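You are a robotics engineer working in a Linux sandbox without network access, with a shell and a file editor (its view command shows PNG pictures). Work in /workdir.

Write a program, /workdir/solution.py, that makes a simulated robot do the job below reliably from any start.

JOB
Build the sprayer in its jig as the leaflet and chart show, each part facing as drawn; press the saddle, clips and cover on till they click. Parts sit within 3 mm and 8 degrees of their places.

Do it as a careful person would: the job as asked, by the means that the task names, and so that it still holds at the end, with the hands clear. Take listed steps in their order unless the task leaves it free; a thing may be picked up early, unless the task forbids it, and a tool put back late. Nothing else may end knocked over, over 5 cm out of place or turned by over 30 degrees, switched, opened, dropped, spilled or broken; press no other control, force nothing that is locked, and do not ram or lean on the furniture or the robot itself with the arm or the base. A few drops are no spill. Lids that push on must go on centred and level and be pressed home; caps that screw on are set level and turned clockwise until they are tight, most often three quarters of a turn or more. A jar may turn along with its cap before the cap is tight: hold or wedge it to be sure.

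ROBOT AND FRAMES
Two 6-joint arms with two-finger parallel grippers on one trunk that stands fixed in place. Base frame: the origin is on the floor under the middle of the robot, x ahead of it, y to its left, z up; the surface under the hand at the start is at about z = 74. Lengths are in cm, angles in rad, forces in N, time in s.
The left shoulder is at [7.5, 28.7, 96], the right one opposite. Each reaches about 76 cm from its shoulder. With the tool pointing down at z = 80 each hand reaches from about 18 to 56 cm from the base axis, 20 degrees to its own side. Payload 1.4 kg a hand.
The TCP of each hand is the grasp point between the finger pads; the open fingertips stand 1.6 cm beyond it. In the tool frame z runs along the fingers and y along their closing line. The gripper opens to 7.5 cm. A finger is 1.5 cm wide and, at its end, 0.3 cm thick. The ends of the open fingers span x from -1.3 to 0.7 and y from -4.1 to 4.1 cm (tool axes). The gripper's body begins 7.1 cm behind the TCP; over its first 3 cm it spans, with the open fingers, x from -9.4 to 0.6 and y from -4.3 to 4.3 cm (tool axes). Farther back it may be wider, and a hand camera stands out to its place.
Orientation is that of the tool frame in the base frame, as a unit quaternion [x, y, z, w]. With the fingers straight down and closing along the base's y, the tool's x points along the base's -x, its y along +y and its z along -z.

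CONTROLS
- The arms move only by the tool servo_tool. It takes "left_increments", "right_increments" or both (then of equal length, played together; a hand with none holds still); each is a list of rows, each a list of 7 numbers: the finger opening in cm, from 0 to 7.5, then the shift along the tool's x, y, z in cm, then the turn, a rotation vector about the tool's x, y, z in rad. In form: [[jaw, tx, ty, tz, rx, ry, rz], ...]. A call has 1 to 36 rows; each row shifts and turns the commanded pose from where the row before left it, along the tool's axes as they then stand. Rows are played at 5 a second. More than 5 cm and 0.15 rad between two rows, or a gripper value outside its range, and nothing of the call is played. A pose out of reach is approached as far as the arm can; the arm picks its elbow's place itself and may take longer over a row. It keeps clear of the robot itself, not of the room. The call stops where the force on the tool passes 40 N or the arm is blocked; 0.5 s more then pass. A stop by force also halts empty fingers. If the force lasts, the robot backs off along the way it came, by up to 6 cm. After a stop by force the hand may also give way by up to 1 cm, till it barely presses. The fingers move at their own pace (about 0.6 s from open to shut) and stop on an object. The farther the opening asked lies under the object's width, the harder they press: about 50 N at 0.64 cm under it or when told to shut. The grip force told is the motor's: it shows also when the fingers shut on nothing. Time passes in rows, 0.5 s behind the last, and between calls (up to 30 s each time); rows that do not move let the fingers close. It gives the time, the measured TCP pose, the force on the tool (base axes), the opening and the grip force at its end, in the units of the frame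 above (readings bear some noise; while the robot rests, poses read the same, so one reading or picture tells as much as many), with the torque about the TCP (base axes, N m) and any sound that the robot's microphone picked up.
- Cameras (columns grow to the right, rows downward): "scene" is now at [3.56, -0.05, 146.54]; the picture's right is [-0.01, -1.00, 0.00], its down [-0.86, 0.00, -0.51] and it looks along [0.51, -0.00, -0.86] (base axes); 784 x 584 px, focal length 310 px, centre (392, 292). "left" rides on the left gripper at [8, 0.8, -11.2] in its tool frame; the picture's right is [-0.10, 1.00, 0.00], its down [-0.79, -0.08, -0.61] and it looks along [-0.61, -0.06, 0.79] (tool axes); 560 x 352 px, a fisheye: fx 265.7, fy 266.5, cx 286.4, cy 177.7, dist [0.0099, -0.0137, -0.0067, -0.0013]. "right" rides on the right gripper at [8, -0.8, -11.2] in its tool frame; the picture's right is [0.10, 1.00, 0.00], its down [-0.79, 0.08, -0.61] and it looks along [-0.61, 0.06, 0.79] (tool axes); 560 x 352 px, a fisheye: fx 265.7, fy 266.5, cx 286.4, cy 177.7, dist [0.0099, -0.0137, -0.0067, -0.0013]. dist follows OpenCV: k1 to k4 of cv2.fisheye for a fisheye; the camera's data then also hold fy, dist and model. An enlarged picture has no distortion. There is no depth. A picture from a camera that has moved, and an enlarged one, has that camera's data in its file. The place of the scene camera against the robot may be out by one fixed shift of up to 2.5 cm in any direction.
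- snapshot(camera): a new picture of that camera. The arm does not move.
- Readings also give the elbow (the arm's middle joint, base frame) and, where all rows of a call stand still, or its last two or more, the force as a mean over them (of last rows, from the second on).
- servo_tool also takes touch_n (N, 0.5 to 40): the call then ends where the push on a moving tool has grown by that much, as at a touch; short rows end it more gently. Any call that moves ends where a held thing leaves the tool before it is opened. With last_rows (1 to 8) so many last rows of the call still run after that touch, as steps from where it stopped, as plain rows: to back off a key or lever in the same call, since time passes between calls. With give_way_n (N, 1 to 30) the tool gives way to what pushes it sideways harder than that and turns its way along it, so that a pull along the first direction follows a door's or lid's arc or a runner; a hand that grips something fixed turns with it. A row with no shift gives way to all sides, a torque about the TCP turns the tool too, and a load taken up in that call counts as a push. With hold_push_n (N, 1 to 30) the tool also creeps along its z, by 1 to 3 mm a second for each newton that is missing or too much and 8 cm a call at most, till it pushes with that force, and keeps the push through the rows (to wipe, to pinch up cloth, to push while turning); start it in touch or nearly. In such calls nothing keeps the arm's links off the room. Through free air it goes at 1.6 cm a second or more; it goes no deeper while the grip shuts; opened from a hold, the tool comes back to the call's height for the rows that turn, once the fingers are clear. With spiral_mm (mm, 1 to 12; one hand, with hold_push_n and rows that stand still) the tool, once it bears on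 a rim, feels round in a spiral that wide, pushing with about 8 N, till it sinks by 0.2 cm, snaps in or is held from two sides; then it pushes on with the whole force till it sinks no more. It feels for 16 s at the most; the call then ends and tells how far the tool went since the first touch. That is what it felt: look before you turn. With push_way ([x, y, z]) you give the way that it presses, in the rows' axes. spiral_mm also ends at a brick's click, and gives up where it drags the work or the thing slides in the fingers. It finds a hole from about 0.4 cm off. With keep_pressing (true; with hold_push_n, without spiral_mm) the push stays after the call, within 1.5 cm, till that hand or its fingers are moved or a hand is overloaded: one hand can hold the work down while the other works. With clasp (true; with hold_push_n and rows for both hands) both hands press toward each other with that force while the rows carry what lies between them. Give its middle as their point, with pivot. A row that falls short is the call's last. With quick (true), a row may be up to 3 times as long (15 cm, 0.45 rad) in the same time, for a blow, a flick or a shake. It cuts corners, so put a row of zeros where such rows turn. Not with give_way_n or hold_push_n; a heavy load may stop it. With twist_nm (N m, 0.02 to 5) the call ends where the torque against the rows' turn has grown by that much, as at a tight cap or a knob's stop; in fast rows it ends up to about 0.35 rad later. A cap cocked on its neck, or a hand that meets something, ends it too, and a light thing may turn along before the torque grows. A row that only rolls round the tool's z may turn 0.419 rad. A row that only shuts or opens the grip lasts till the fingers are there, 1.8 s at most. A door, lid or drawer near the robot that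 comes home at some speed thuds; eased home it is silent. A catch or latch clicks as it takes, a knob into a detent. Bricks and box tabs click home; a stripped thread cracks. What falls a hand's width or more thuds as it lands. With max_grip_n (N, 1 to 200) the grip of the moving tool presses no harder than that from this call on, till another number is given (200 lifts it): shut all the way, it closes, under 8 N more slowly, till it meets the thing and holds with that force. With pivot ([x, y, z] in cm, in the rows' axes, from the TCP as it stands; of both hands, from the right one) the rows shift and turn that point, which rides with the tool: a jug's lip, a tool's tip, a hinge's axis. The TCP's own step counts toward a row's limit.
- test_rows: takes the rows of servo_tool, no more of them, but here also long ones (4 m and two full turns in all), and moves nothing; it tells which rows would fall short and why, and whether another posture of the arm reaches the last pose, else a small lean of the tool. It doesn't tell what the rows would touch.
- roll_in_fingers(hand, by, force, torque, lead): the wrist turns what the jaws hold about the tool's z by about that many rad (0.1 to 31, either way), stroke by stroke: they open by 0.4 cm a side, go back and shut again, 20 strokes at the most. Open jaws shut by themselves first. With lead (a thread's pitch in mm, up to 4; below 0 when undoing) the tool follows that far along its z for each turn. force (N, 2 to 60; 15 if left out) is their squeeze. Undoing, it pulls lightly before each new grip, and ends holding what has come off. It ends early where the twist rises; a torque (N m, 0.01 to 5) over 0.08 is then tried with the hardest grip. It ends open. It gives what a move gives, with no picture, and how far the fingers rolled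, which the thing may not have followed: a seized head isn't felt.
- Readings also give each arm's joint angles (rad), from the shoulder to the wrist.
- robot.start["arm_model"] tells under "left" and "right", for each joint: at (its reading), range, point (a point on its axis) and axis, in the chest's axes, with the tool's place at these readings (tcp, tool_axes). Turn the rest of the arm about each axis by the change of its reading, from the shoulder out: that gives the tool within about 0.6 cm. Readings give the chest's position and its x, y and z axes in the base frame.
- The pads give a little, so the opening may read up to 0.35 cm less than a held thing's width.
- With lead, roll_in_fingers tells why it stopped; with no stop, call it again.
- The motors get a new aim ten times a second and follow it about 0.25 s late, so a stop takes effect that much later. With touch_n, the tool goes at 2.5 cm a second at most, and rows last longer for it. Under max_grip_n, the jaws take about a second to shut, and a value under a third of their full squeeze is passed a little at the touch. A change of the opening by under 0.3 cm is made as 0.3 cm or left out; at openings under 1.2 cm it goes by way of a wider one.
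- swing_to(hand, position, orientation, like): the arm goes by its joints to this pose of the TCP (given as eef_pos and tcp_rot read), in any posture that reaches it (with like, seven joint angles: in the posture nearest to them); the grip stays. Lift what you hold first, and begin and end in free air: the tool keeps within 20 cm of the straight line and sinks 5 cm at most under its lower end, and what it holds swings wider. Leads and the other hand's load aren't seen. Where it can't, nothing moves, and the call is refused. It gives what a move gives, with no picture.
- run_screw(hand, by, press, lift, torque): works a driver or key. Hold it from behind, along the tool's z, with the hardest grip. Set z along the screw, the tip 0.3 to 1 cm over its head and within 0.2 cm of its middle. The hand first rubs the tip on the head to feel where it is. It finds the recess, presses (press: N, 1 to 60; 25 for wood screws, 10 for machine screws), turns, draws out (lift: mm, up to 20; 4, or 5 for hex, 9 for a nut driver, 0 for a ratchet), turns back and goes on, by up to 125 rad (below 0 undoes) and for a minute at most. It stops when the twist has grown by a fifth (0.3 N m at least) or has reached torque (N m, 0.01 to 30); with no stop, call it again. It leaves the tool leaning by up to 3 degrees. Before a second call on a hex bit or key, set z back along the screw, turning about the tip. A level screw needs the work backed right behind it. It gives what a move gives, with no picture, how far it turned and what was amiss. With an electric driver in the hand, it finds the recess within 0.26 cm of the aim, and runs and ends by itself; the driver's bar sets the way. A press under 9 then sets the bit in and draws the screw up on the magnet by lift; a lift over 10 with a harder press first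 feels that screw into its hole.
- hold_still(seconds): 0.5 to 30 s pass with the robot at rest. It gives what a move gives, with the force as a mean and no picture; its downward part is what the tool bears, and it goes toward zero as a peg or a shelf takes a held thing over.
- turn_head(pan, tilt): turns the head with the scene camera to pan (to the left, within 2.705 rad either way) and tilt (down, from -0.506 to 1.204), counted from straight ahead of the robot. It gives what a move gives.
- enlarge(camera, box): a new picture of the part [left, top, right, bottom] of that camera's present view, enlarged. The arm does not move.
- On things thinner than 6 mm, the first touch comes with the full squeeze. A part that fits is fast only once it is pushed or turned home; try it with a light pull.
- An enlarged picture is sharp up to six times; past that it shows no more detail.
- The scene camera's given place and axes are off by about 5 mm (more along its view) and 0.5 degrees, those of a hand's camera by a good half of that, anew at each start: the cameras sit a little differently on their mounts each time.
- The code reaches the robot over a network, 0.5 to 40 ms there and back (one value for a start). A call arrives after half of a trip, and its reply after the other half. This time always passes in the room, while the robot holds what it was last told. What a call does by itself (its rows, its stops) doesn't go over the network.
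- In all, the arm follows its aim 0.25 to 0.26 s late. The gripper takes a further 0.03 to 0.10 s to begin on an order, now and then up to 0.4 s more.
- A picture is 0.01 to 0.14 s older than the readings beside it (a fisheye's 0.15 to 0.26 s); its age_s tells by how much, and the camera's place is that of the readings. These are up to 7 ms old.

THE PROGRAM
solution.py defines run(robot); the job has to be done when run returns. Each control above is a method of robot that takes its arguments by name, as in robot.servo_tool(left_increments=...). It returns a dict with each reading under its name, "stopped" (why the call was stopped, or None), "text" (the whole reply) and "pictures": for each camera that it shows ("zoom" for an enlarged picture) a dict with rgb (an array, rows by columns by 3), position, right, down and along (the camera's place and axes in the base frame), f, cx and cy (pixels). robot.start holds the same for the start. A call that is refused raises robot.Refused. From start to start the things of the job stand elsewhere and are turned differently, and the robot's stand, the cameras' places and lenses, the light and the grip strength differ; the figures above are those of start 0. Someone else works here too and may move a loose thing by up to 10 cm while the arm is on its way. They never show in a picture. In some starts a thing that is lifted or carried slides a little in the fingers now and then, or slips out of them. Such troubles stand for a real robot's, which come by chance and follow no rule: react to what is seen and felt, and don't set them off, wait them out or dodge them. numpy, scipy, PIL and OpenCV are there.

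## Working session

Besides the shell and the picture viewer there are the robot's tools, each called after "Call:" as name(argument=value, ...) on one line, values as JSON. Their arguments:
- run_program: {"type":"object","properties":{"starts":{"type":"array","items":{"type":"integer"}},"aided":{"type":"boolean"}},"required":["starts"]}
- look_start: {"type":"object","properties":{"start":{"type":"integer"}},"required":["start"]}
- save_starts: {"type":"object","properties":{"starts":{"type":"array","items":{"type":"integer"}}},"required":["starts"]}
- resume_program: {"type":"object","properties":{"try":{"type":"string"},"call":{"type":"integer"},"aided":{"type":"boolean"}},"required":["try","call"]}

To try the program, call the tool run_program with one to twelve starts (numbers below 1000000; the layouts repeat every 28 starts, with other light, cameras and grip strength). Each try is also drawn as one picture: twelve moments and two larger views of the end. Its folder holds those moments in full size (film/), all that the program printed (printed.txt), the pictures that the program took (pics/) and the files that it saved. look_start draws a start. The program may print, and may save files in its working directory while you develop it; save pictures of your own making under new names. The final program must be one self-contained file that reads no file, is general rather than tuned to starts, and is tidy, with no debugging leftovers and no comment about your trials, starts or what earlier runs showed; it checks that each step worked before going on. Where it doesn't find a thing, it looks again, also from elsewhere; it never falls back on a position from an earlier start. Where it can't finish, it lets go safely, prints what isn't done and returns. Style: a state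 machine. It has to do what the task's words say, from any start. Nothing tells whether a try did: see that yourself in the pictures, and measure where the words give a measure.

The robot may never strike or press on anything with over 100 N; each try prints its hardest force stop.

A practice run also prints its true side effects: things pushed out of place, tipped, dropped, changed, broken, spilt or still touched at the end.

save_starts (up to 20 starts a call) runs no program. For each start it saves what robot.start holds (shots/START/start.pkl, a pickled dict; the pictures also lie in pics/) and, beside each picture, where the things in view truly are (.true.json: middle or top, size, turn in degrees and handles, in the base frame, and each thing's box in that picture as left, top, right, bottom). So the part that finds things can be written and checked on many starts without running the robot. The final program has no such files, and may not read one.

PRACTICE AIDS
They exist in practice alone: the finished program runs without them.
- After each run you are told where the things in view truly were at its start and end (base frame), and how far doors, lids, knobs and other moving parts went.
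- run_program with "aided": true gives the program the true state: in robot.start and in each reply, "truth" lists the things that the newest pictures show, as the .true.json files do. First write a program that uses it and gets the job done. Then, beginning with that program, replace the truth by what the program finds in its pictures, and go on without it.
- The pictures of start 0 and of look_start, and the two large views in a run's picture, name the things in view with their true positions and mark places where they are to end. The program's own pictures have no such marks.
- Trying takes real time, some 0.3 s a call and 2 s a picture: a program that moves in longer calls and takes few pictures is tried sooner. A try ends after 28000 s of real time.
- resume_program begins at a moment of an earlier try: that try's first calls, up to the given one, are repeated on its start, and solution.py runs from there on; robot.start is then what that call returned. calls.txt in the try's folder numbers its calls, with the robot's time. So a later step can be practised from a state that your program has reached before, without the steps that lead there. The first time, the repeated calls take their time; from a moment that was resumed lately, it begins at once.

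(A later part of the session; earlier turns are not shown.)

View /tmp/a.png

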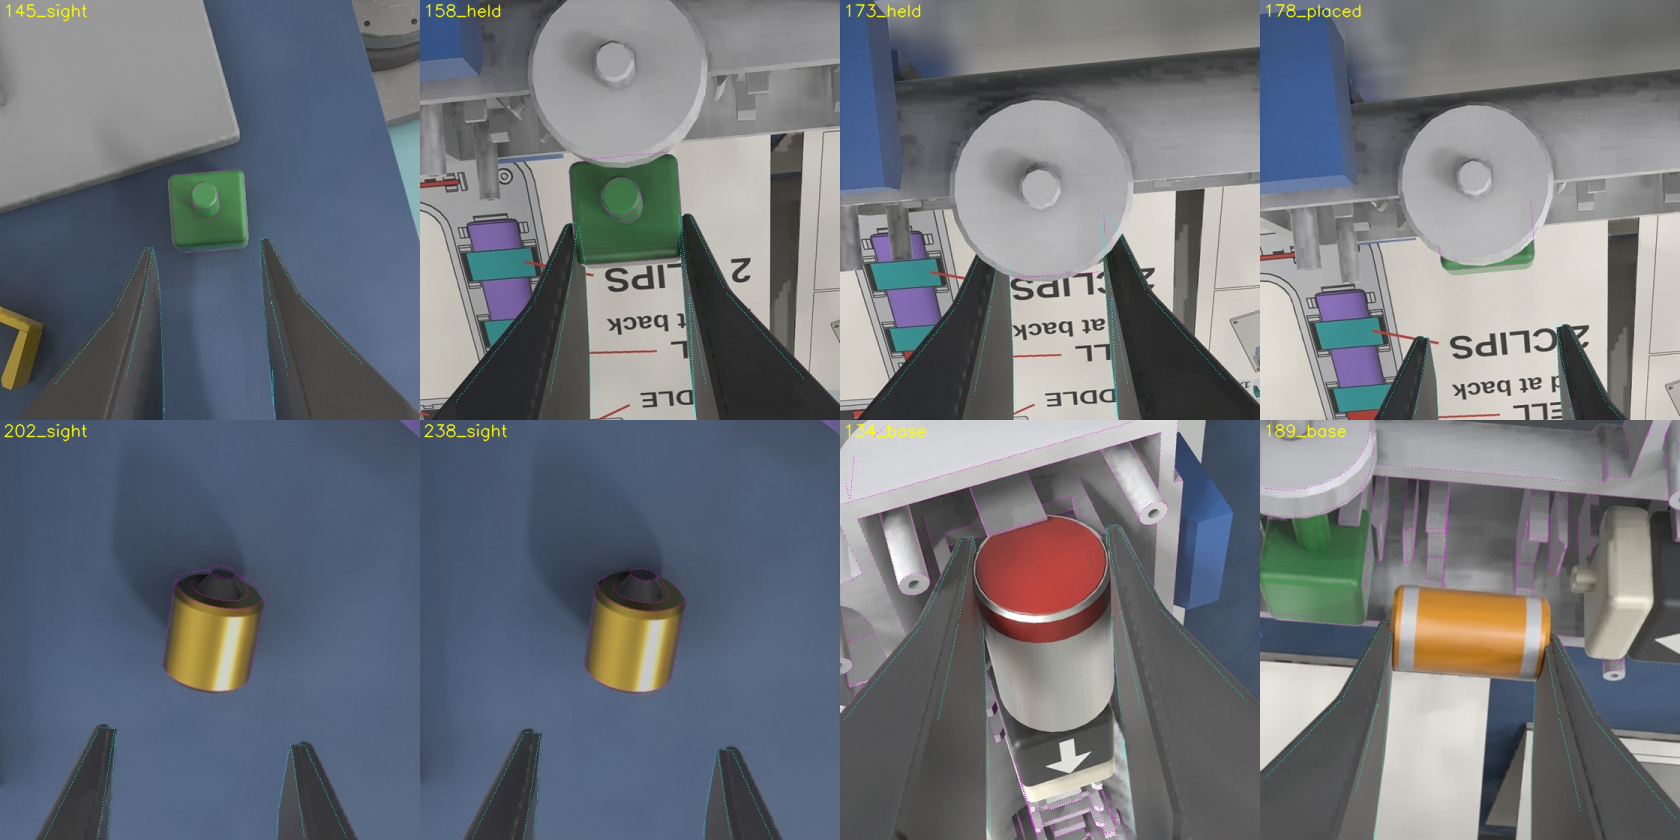

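```bash
cd /workdir; wc -l src/*.py dev/*.py dev/*.sh; cat src/a_math.py src/b_solid.py
```

```text
   123 src/a_math.py
   123 src/b_solid.py
   288 src/c_fit.py
    57 src/d_arm.py
   356 src/e_models.py
   251 src/f_finder.py
   123 src/g_bench.py
   296 src/h_plan.py
   237 src/i_hand.py
   290 src/j_job.py
    23 dev/e1.py
    31 dev/e2.py
    25 dev/e3.py
    10 dev/e4.py
    31 dev/e5.py
    19 dev/e6.py
    43 dev/kin.py
    20 dev/kin0.py
    83 dev/lib.py
    25 dev/m_cover.py
    14 dev/m_fing.py
    37 dev/m_jig.py
    66 dev/m_parts.py
    71 dev/m_shell.py
    80 dev/notes.py
     8 dev/ov.py
    22 dev/rec.py
    18 dev/t.py
    20 dev/t2.py
    29 dev/t_cal.py
    27 dev/t_find.py
    20 dev/t_fing.py
    27 dev/t_hue.py
    14 dev/t_kit.py
    11 dev/t_m.py
    44 dev/t_plan.py
    20 dev/t_seq.py
    17 dev/t_x.py
    16 dev/t_x2.py
    35 dev/util.py
    50 dev/x2.py
    21 dev/x_a.py
    63 dev/xlib.py
     7 dev/mk.sh
     3 dev/mkx.sh
  3194 total
"""Builds the mist sprayer in its jig with two arms.

The parts, the jig and the grippers are described by small solid models. Every pose is
measured by fitting these models to the edges in the cameras' pictures. A state machine
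takes the leaflet's steps in order: find, plan, pick, (turn over), seat, press, check.
Lengths are in cm, angles in rad, forces in N.
"""
import functools
import itertools
import math
from collections import Counter, namedtuple

import cv2
import numpy as np
from scipy.spatial.transform import Rotation

# ---------------------------------------------------------------- rigid motions

EX, EY, EZ = np.eye(3)
DEG = math.pi / 180


def pose(rot=np.eye(3), at=(0, 0, 0)):
    """A 4 x 4 rigid motion, or a stack of them."""
    rot, at = np.asarray(rot), np.asarray(at)
    T = np.zeros(np.broadcast_shapes(rot.shape[:-2], at.shape[:-1]) + (4, 4))
    T[..., :3, :3], T[..., :3, 3], T[..., 3, 3] = rot, at, 1
    return T


def inv(T):
    back = np.swapaxes(T[..., :3, :3], -1, -2)
    return pose(back, -(back @ T[..., :3, 3:])[..., 0])


def apply(T, points):
    """Points moved by a pose; a stack of poses gives a stack of point sets."""
    points = np.asarray(points)
    at = T[..., None, :3, 3] if T.ndim > 2 and points.ndim > 1 else T[..., :3, 3]
    return points @ np.swapaxes(T[..., :3, :3], -1, -2) + at


def shifted(T, by):
    return pose(T[..., :3, :3], T[..., :3, 3] + by)


def norm(v):
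    return float(np.linalg.norm(v))


def unit(v):
    v = np.asarray(v, float)
    return v / (np.linalg.norm(v, axis=-1, keepdims=True) + 1e-12)


def spin(axis, angle):
    """Rotation about the axis with this number, for one angle or an array of them."""
    i, j = (axis + 1) % 3, (axis + 2) % 3
    rot = np.zeros(np.shape(angle) + (3, 3))
    rot[..., axis, axis] = 1
    rot[..., i, i] = rot[..., j, j] = np.cos(angle)
    rot[..., j, i] = np.sin(angle)
    rot[..., i, j] = -rot[..., j, i]
    return rot


def rx(angle):
    return spin(0, angle)


def ry(angle):
    return spin(1, angle)


def rz(angle):
    return spin(2, angle)


def turn(vector):
    return cv2.Rodrigues(np.asarray(vector, float))[0]


def rotvec(rot):
    return Rotation.from_matrix(rot[:3, :3]).as_rotvec()


def angle_between(a, b):
    return math.acos(max(-1.0, min(1.0, float(unit(a) @ unit(b)))))


def aligning(a, b):
    """The smallest rotation that takes direction a to direction b."""
    axis = np.cross(a, b)
    if norm(axis) < 1e-9:
        axis = np.cross(a, EX if abs(unit(a)[0]) < 0.9 else EY)
    return turn(unit(axis) * angle_between(a, b))


def moved(T, twist, pivot):
    """T after a turn twist[3:] about the pivot and a shift twist[:3]."""
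    rot = turn(twist[3:])
    return pose(rot, pivot - rot @ pivot + twist[:3]) @ T


def twist_between(A, B, pivot):
    """The twist about the pivot that moves A to B."""
    D = B @ inv(A)
    return np.r_[apply(D, pivot) - pivot, rotvec(D)]


def blend(A, B, f):
    return moved(A, f * twist_between(A, B, A[:3, 3]), A[:3, 3])


def spread(shift, rot, axes=None):
    """Information matrix of a pose known to within these standard deviations."""
    info = np.diag(1 / np.r_[np.ones(3) * shift, np.ones(3) * rot] ** 2)
    if axes is None:
        return info
    B = np.kron(np.eye(2), axes[:3, :3])
    return B @ info @ B.T


# ---------------------------------------------------------------- solids

PAINTS = ['any', 'grey', 'silver', 'white', 'cream', 'black', 'red', 'orange', 'brass', 'yellow',
          'green', 'teal', 'blue', 'navy', 'purple', 'table', 'hand']
PAINT = {name: i for i, name in enumerate(PAINTS)}


class Piece:
    """A convex solid between two rings of corners; its edges are rounded by bevel."""

    def __init__(self, ring0, ring1, paint, bevel=0.0, sharp=True):
        a, b = np.asarray(ring0, float), np.asarray(ring1, float)
        n = len(a)
        self.corners = np.vstack([a, b])
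        self.paint, self.bevel, self.sharp = PAINT[paint], bevel, sharp
        self.middle = self.corners.mean(0)
        self.radius = np.linalg.norm(self.corners - self.middle, axis=1).max()
        i = np.arange(n)
        j = (i + 1) % n
        caps = [np.cross(r - r.mean(0), r[j] - r.mean(0)).sum(0) for r in (a, b)]
        normals = unit(np.vstack([np.cross(b[j] - a, b - a[j]), caps]))
        on_face = np.vstack([(a + a[j] + b + b[j]) / 4, a.mean(0), b.mean(0)])
        normals *= np.sign(((on_face - self.middle) * normals).sum(1))[:, None]
        self.normals, self.offsets = normals, (on_face * normals).sum(1)
        self.ends = np.r_[np.c_[i, j], np.c_[i, j] + n, np.c_[i, i + n]]
        self.faces = np.r_[np.c_[i, np.full(n, n)], np.c_[i, np.full(n, n + 1)], np.c_[i, (i - 1) % n]]


def ring(outline, axis, level):
    outline = np.asarray(outline, float)
    return np.insert(outline, axis, level, axis=1)


def prism(outline, axis, lo, hi, paint, bevel=0.0, sharp=True):
    """The outline, given in the two other coordinates, drawn out along an axis."""
    return Piece(ring(outline, axis, lo), ring(outline, axis, hi), paint, bevel, sharp)


def rectangle(u, v):
    return [(u[0], v[0]), (u[1], v[0]), (u[1], v[1]), (u[0], v[1])]


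def box(x, y, z, paint, bevel=0.0, sharp=True):
    return prism(rectangle(x, y), 2, z[0], z[1], paint, bevel, sharp)


def circle(radius, at=(0, 0), sides=24):
    a = (np.arange(sides) + 0.5) * 2 * np.pi / sides
    return np.c_[np.cos(a), np.sin(a)] * radius * (1 + 3.3 / sides ** 2) + at


def rod(radius, axis, lo, hi, paint, at=(0, 0), bevel=0.0, sides=24):
    return prism(circle(radius, at, sides), axis, lo, hi, paint, bevel)


def about(middle, half):
    return middle - half, middle + half


class Solid:
    """A rigid set of convex pieces."""

    def __init__(self, pieces):
        self.pieces = pieces
        self.corners = np.vstack([p.corners for p in pieces])
        self.lo, self.hi = self.corners.min(0), self.corners.max(0)
        self.middle = (self.lo + self.hi) / 2
        self.radius = np.linalg.norm(self.corners - self.middle, axis=1).max()
        self.middles = np.array([p.middle for p in pieces])
        self.radii = np.array([p.radius for p in pieces])
        self.paints = np.array([p.paint for p in pieces])
        self.piece_lo = np.array([p.corners.min(0) for p in pieces])
        self.piece_hi = np.array([p.corners.max(0) for p in pieces])
        self.edges = np.vstack([p.corners[p.ends] for p in pieces])
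        self.edge_normals = np.vstack([p.normals[p.faces] for p in pieces])
        self.edge_piece = np.concatenate([np.full(len(p.ends), i) for i, p in enumerate(pieces)])
        self.edge_bevel = np.array([p.bevel for p in pieces])[self.edge_piece]
        self.edge_sharp = np.array([p.sharp for p in pieces])[self.edge_piece]
        self.edge_smooth = (self.edge_normals[:, 0] * self.edge_normals[:, 1]).sum(1) > 0.85

    def cast(self, T, origin, rays, hits):
        """Lowers hits (distance, paint, normal) where unit rays meet this solid sooner."""
        o = apply(inv(T), origin)
        local = rays @ T[:3, :3]
        to = self.middles - o
        reach = np.sqrt(np.maximum((to ** 2).sum(1) - self.radii ** 2, 0))
        reach[reach == 0] = -1e9
        near = to @ local.T > reach[:, None]
        for k in np.flatnonzero(near.any(1)):
            piece, rows = self.pieces[k], np.flatnonzero(near[k])
            slope = local[rows] @ piece.normals.T
            t = (piece.offsets - piece.normals @ o) / np.where(np.abs(slope) < 1e-12, 1e-12, slope)
            entering = np.where(slope < 0, t, -1e9)
            enter, leave = entering.max(1), np.where(slope >= 0, t, 1e9).min(1)
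            met = (enter < leave) & (enter > 0) & (enter < hits[0][rows])
            rows = rows[met]
            hits[0][rows], hits[1][rows] = enter[met], piece.paint
            hits[2][rows] = piece.normals[entering[met].argmax(1)] @ T[:3, :3].T

    def clearance(self, points, cap):
        """Distance of local points from this solid, negative inside, at most cap."""
        out = np.full(len(points), float(cap))
        rows = np.flatnonzero(((points > self.lo - cap) & (points < self.hi + cap)).all(1))
        if not len(rows):
            return out
        points = points[rows]
        near = ((self.piece_hi > points.min(0) - cap) & (self.piece_lo < points.max(0) + cap)).all(1)
        best = out[rows]
        for k in np.flatnonzero(near):
            piece = self.pieces[k]
            best = np.minimum(best, (points @ piece.normals.T - piece.offsets).max(1))
        out[rows] = best
        return out


def cast(things, origin, rays):
    """Distance, paint and normal of what each ray meets first among (solid, pose) pairs."""
    hits = np.full(len(rays), 1e6), np.zeros(len(rays), int), np.zeros((len(rays), 3))
    for solid, T in things:
        solid.cast(T, origin, rays, hits)
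    return hits
```

```bash
cd /workdir; cat src/c_fit.py src/d_arm.py
```

```text
# ---------------------------------------------------------------- pictures and model fitting

# Colour of each paint as (log red/green, log blue/green) once grey is balanced, and its tolerance.
HUES = {'red': (1.05, -0.04, 0.28), 'orange': (0.47, -1.0, 0.24), 'brass': (0.23, -0.98, 0.22),
        'yellow': (0.2, -1.1, 0.2), 'green': (-0.6, -0.47, 0.28), 'teal': (-1.0, 0.03, 0.28),
        'blue': (-0.46, 0.52, 0.24), 'navy': (-0.17, 0.5, 0.2), 'purple': (0.25, 0.59, 0.24),
        'table': (-0.24, 0.29, 0.26)}

# Range of brightness of the paints that have no colour.
SHADES = {'black': (-1, 0.38), 'hand': (-1, 0.46), 'grey': (0.1, 9), 'silver': (0.05, 9), 'cream': (0.2, 9),
          'white': (0.23, 9)}


def chroma(colours):
    c = np.log(np.maximum(colours, 0) + 0.025)
    return c[..., 0] - c[..., 1], c[..., 2] - c[..., 1]


def likeness(colours, paint):
    """How well balanced colours, scaled to a table brightness of 0.3, fit a paint (0 to 1)."""
    name = PAINTS[paint]
    u, v = chroma(colours)
    strength = np.hypot(u, v)
    if name in HUES:
        u0, v0, tolerance = HUES[name]
        off = np.arctan2(u * v0 - v * u0, u * u0 + v * v0)
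        share = strength / math.hypot(u0, v0)
        return np.exp(-0.5 * (off / tolerance) ** 2) * np.clip((share - 0.2) / 0.25, 0, 1)
    if name == 'any':
        return np.ones(u.shape, np.float32)
    light = colours.mean(-1)
    plain = np.exp(-0.5 * (strength / {'silver': 0.45, 'cream': 0.28}.get(name, 0.21)) ** 2)
    low, high = SHADES[name]
    return plain * np.clip(np.minimum(light - low, high - light) / 0.13, 0, 1)


def balance(raw):
    """The gain that makes the grey things among these colours grey, and the table 0.3 bright."""
    colours = raw.reshape(-1, 3) / np.float32(255)
    u, v = chroma(colours)
    light = colours.mean(1)
    plain = (np.hypot(u, v) < 0.2) & (light > 0.3) & (light < 0.9)
    table = (v - u > 0.35) & (v - u < 0.95) & (np.abs(u + v) < 0.25)
    tint, levels = np.ones(3), [(0.0, 0.03)]
    if plain.mean() > 0.04:
        tint = np.median(light[plain, None] / colours[plain], 0)
        levels.append((math.log(0.55 / np.median(light[plain])), 0.3 * plain.mean()))
    if table.mean() > 0.04:
        levels.append((math.log(0.3 / np.median(light[table])), table.mean()))
    values, weights = zip(*levels)
    return tint * math.exp(np.average(values, weights=weights))


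class View:
    """An undistorted picture, its camera's pose and the gain that balances its colours."""

    def __init__(self, raw, T, f, centre, gain=1.0):
        self.raw, self.T, self.f, self.centre, self.gain = raw, T, f, centre, gain
        self.size = np.array(raw.shape[1::-1])
        self.blurred = {}
        self.others = []

    @classmethod
    def of(cls, picture):
        u, _, v = np.linalg.svd(np.stack([picture[k] for k in ('right', 'down', 'along')], 1))
        return cls(picture['rgb'], pose(u @ v, picture['position']), picture['f'],
                   np.array([picture['cx'], picture['cy']]) - 0.5, balance(picture['rgb'][::6, ::6]))

    def cut(self, low, side, shrink=1.0):
        """The box of these sides, from this pixel on, as a view of its own."""
        side = np.ceil(np.broadcast_to(side, 2)).astype(int)
        size = np.round(side * shrink).astype(int)
        patch = cv2.getRectSubPix(self.raw, tuple(side.tolist()), tuple((low + (side - 1) / 2).tolist()))
        view = View(cv2.resize(patch, tuple(size.tolist()), interpolation=cv2.INTER_AREA), self.T,
                    self.f * size[0] / side[0], (self.centre - low + 0.5) * size / side - 0.5, self.gain)
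        view.others = self.others
        return view

    def around(self, point, radius, pixels=None):
        """What lies within a radius of a point, shrunk to so many pixels a side."""
        half = math.ceil(radius * self.scale(point))
        return self.cut(np.round(self.project(point)) - half, 2 * half, pixels / (2 * half) if pixels else 1.0)

    def whole(self, scale):
        """The whole view, shrunk to so many pixels for a cm of the table."""
        return self.cut(np.zeros(2), self.size, min(1.0, scale / self.scale(self.on_level(self.size / 2, TABLE_Z))))

    def smooth(self, sigma):
        if sigma not in self.blurred:
            colours = self.raw.astype(np.float32) * (np.float32(self.gain) / 255)
            self.blurred[sigma] = cv2.GaussianBlur(colours, (0, 0), sigma)
        return self.blurred[sigma]

    def pixels(self):
        return np.stack(np.meshgrid(np.arange(self.size[0]), np.arange(self.size[1])), -1)

    def project(self, points):
        c = apply(inv(self.T), points)
        return self.centre + self.f * c[..., :2] / np.maximum(c[..., 2:], 1e-3)

    def rays(self, pixels):
        d = (np.asarray(pixels, float) - self.centre) / self.f
        return unit(np.concatenate([d, np.ones(d.shape[:-1] + (1,))], -1)) @ self.T[:3, :3].T

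    def on_level(self, pixels, z):
        rays, eye = self.rays(pixels), self.T[:3, 3]
        return eye + rays * ((z - eye[2]) / rays[..., 2:])

    def scale(self, point):
        """Pixels per cm at a point."""
        return self.f / max(1.0, (point - self.T[:3, 3]) @ self.T[:3, 2])

    def shows(self, pixels, margin=3):
        return ((pixels > margin) & (pixels < self.size - 1 - margin)).all(-1)

    def colours(self, pixels, sigma=0.6):
        flat = pixels.reshape(len(pixels), -1, 2).astype(np.float32)
        out = cv2.remap(self.smooth(sigma), flat[..., 0], flat[..., 1], cv2.INTER_LINEAR,
                        borderMode=cv2.BORDER_REPLICATE)
        return out.reshape(pixels.shape[:-1] + (3,))


Edges = namedtuple('Edges', 'points pixels normals paints contrast weights index along')


def visible_edges(solid, T, view, step=5.0, most=900):
    """Points on the solid's edges that the view should show, with what lies on both sides."""
    eye = view.T[:3, 3]
    ends, normals = apply(T, solid.edges), solid.edge_normals @ T[:3, :3].T
    facing = (normals * (eye - ends.mean(1))[:, None]).sum(2) > 0
    outline = facing[:, 0] ^ facing[:, 1]
    ahead = ((ends - eye) @ view.T[:3, 2] > 1.5).all(1)
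    flat = view.project(ends)
    inside = ((flat.max(1) > 0) & (flat.min(1) < view.size)).all(1)
    crease = facing.all(1) & ~solid.edge_smooth & (solid.edge_bevel < 0.12)
    index = np.flatnonzero((outline | crease) & ahead & inside & solid.edge_sharp)
    length = np.minimum(np.linalg.norm(flat[index, 1] - flat[index, 0], axis=1), 900)
    step = max(step, length.sum() / (3 * most))
    counts = np.diff(np.floor(np.r_[0, np.cumsum(length / step)]).astype(int))
    first = np.repeat(np.cumsum(counts) - counts, counts)
    along = (np.arange(counts.sum()) - first + 0.5) / np.repeat(counts, counts)
    index = np.repeat(index, counts)
    run = ends[index, 1] - ends[index, 0]
    sharp = ends[index, 0] + along[:, None] * run
    pixels = view.project(sharp)
    tangent = unit(view.project(sharp + 0.01 * unit(run)) - pixels)
    across = np.c_[tangent[:, 1], -tangent[:, 0]]
    pair = normals[index]
    outward = unit(np.cross(run, sharp - eye))
    outward *= np.where((outward * pair.sum(1)).sum(1) < 0, -1, 1)[:, None]
    outward = np.where(outline[index, None], outward, unit(pair.sum(1)))
    core = pair.sum(1) / np.maximum(1 + (pair[:, 0] * pair[:, 1]).sum(1), 0.3)[:, None]
    points = sharp + solid.edge_bevel[index, None] * (outward - core)
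    rounded = solid.edge_bevel[index] / np.linalg.norm(run, axis=1)
    keep = view.shows(pixels) & ((np.minimum(along, 1 - along) > rounded) | (rounded > 0.15))
    rows = np.flatnonzero(keep)
    n = len(rows)
    probes = np.vstack([pixels[rows] + s * across[rows] for s in (0, -1.3, 1.3)])
    depth, paint, normal = cast([(solid, T)] + view.others, eye, view.rays(probes))
    depth, paint, normal = depth.reshape(3, n), paint.reshape(3, n), normal.reshape(3, n, 3)
    distance = np.linalg.norm(sharp[rows] - eye, axis=1)
    differs = (paint[1] != paint[2]) | ((normal[1] * normal[2]).sum(1) < 0.85) | (
        np.abs(depth[1] - depth[2]) > 0.7)
    hand = (paint[1:] == PAINT['hand']) & (depth[1:] < distance) & (solid.paints[0] != PAINT['hand'])
    seen = (depth[0] > distance - 0.04) & differs & ~hand.any(0)
    height = eye[2] + depth[1:] * view.rays(pixels[rows])[:, 2]
    contrast = normal[2, :, 2] - normal[1, :, 2] + np.clip(0.5 * (height[1] - height[0]), -0.6, 0.6)
    contrast = np.where(paint[1] == paint[2], contrast, 0)
    weights = np.where(paint[1] == paint[2], np.clip(np.abs(contrast), 0.15, 0.8), 1.0)
    chosen = np.flatnonzero(seen)
    if len(chosen) > most:
        chosen = chosen[np.linspace(0, len(chosen) - 1, most).astype(int)]
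    rows = rows[chosen]
    return Edges(points[rows], view.project(points[rows]), across[rows], paint[1:, chosen].T,
                 contrast[chosen], weights[chosen], index[rows], along[rows])


def edge_evidence(view, edges, reach):
    """Offsets across each edge point at which the picture has a fitting edge, and their strength."""
    stride = max(1.0, reach / 14)
    offsets = np.arange(-reach - 2 * stride, reach + 2.1 * stride, stride)
    tangent = np.c_[-edges.normals[:, 1], edges.normals[:, 0]]
    line = edges.pixels[:, None] + offsets[:, None] * edges.normals[:, None]
    sigma = 0.6 * round(stride)
    colours = sum(view.colours(line + s * tangent[:, None], sigma) for s in (-1.5, 0, 1.5)) / 3
    change = colours[:, 2:] - colours[:, :-2]
    slope = np.linalg.norm(change, axis=2)
    left, mid, right = slope[:, :-2], slope[:, 1:-1], slope[:, 2:]
    peak = (mid >= left) & (mid > right)
    places = offsets[2:-2] + stride * peak * 0.5 * (left - right) / np.minimum(left - 2 * mid + right, -1e-6)
    floor = 0.025 + 0.09 * colours[:, 2:-2].mean(2)
    strength = peak * mid ** 2 / (mid ** 2 + floor ** 2)
    sides = colours[:, :-4], colours[:, 4:]
    for side in (0, 1):
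        for paint in set(edges.paints[:, side]) - {PAINT['any']}:
            rows = np.flatnonzero(edges.paints[:, side] == paint)
            strength[rows] *= 0.1 + 0.9 * likeness(sides[side][rows], paint)
            if PAINTS[paint] in HUES or PAINTS[paint] == 'black':
                rows = rows[edges.paints[rows, 1 - side] == PAINT['any']]
                strength[rows] *= 1 - 0.7 * likeness(sides[1 - side][rows], paint)
    brighter = np.sign(change[:, 1:-1].sum(2))
    wrong = brighter * edges.contrast[:, None] < -0.25
    return places, np.where(wrong, 0.25, 1) * strength * view.shows(line[:, 2:-2], 1)


def edge_jacobian(view, edges, pivot):
    """Pixels that each edge point moves across its edge for a twist about the pivot."""
    c = apply(inv(view.T), edges.points)
    n = edges.normals
    pull = np.c_[n, -(n * c[:, :2]).sum(1) / c[:, 2]] * (view.f / c[:, 2:]) @ view.T[:3, :3].T
    return np.c_[pull, np.cross(edges.points - pivot, pull)]


def matched(places, strength, expected, sigma):
    """Soft choice among each point's candidates: the weight of the match and its offset."""
    share = strength * np.exp(-0.5 * ((places - expected[:, None]) / sigma) ** 2)
    total = share.sum(1)
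    return total / (total + 0.12), (share * places).sum(1) / (total + 1e-9), total


def best_shift(view, edges, reach):
    """The shift of the picture, within reach pixels, that lays most edge points on edges."""
    stride = max(1, round(reach / 22))
    rows = np.linspace(0, len(edges.pixels) - 1, min(350, len(edges.pixels))).astype(int)
    part = Edges(*(a[rows] for a in edges))
    grid = np.arange(-reach, reach + 0.1, stride)
    shifts = np.stack(np.meshgrid(grid, grid), -1).reshape(-1, 2)
    gap = 0.8 * stride + 0.8
    score = np.zeros(len(shifts))
    for paints in {tuple(p) for p in part.paints}:
        k = np.flatnonzero((part.paints == paints).all(1))
        at = part.pixels[k, None] + shifts
        a, b = (view.colours(at + s * part.normals[k, None], 0.6 * stride) for s in (-gap, gap))
        slope = ((a - b) ** 2).sum(2)
        fit = slope / (slope + (0.04 + 0.07 * (a + b).mean(2)) ** 2)
        fit *= (0.1 + 0.9 * likeness(a, paints[0])) * (0.1 + 0.9 * likeness(b, paints[1]))
        fit *= np.where(np.sign((b - a).sum(2)) * part.contrast[k, None] < -0.25, 0.25, 1)
        score += part.weights[k] @ np.where(view.shows(at, 0), fit, 0.15)
    score *= 1 - 0.15 * (shifts ** 2).sum(1) / reach ** 2
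    return shifts[score.argmax()]


Fit = namedtuple('Fit', 'T info score count')


def fit_pose(solid, T, views, info, reach=0.4, pivot=None, search=0.0, mean=None, most=900):
    """The solid's pose that best fits the views.

    info is the information matrix, about the pivot, of the expected pose (mean, else T).
    reach and search are how far, in cm, edges are looked for and the whole is shifted first.
    """
    mean = T if mean is None else mean
    pivot = apply(T, solid.middle) if pivot is None else pivot
    if search:
        view = views[0]
        edges = visible_edges(solid, T, view, most=most)
        if len(edges.pixels) > 8:
            scale = view.scale(edges.points.mean(0))
            shift = best_shift(view, edges, search * scale) / scale
            T = shifted(T, view.T[:3, :2] @ shift)
    total, score, count = info, 0.0, 0
    for span in (reach, reach / 2, reach / 4, 0):
        sets = []
        for view in views:
            edges = visible_edges(solid, T, view, most=most)
            if len(edges.pixels):
                pixels = max(3.0, span * view.scale(edges.points.mean(0)))
                sets.append((edges.weights, edge_jacobian(view, edges, pivot), pixels,
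                             *edge_evidence(view, edges, pixels)))
        if not sets:
            return Fit(T, info, 0.0, 0)
        off = twist_between(mean, T, pivot)
        twist = np.zeros(6)
        for share in (0.6, 0.5, 0.42, 0.35, 0.3, 0.27, 0.27):
            total, pull, hit, count = info.copy(), -info @ off, 0.0, 0.0
            for weights, J, pixels, places, strength in sets:
                sigma = max(0.8, share * pixels)
                sure, offset, _ = matched(places, strength, J @ twist, sigma)
                w = weights * sure / (4 * sigma ** 2) * min(1, 200 / len(J))
                total += J.T @ (w[:, None] * J)
                pull += J.T @ (w * offset)
                hit += weights @ np.minimum(1, 1.6 * matched(places, strength, J @ twist, 1.3)[2])
                count += weights.sum()
            twist = np.linalg.solve(total, pull)
        T, score = moved(T, twist, pivot), hit / count
    return Fit(T, total, score, count)


# ---------------------------------------------------------------- arm kinematics

SIDES = {'left': 1, 'right': -1}
DOWN = np.diag([-1.0, 1.0, -1.0])
JOINT_LO = np.array([-2.583, -1.535, 0.035, -1.535, 0.035, -2.059])
JOINT_HI = np.array([3.019, 2.059, 3.054, 1.535, 3.106, 2.059])
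UPPER_ARM, FOREARM, CRANK = 26.4, math.hypot(24.5, 6), math.atan2(6, 24.5)
LEAST_BEND = 0.12
WRIST_TO_TCP = np.array([-4.4, 0, -16.63])


def shoulder(side):
    return np.array([6, 30 * side, 96.0])


def chain(side, q):
    """The tool's pose, and a point on and the direction of each joint's axis."""
    q = np.asarray(q)
    rot = rz(-side * q[..., 0])
    points = [shoulder(side) + 0 * rot[..., 0], shoulder(side) + 2 * rot[..., 0]]
    axes = [-side * rot[..., 2]] + [rot[..., 1]] * 3
    for angle, link in ((q[..., 1], (0, 0, UPPER_ARM)), (q[..., 2] - np.pi / 2, (24.5, 0, 6)),
                        (q[..., 3] - np.pi / 2, (0, 0, -7.4))):
        rot = rot @ ry(angle)
        points.append(points[-1] + rot @ link)
    axes.append(side * rot[..., 0])
    rot = rot @ rx(side * (q[..., 4] - np.pi / 2)) @ rz(side * q[..., 5])
    T = pose(rot @ DOWN, points[-1] + rot @ WRIST_TO_TCP)
    return T, np.stack(points + points[-1:], -2), np.stack(axes + [side * rot[..., 2]], -2)


def forward(side, q):
    return chain(side, q)[0]


def jacobian(side, q, point):
    """The twist about a point that each joint gives the tool."""
    _, points, axes = chain(side, q)
    return np.r_[np.cross(axes, point - points).T, axes.T]


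def inverse(side, T):
    """Joint angles for a tool pose, and by how many cm the arm could reach farther."""
    rot = T[..., :3, :3] @ DOWN
    x, y, z = np.moveaxis(T[..., :3, 3] - rot @ WRIST_TO_TCP - shoulder(side), -1, 0)
    heading = np.arctan2(y, x)
    local = rz(-heading) @ rot
    pitch = np.arctan2(local[..., 0, 2], local[..., 2, 2])
    out, up = np.hypot(x, y) - 2 + 7.4 * np.sin(pitch), z + 7.4 * np.cos(pitch)
    span = np.hypot(out, up)
    bend = np.arccos(np.clip((span ** 2 - UPPER_ARM ** 2 - FOREARM ** 2) / (2 * UPPER_ARM * FOREARM),
                             -1, math.cos(LEAST_BEND)))
    lean = np.arctan2(out, up) - np.arctan2(FOREARM * np.sin(bend), UPPER_ARM + FOREARM * np.cos(bend))
    q = np.stack([-side * heading, lean, bend + CRANK, pitch + np.pi - lean - bend - CRANK,
                  np.pi / 2 - side * np.arcsin(np.clip(local[..., 1, 2], -1, 1)),
                  side * np.arctan2(local[..., 1, 0], local[..., 1, 1])], -1)
    return q, UPPER_ARM + FOREARM - span
```

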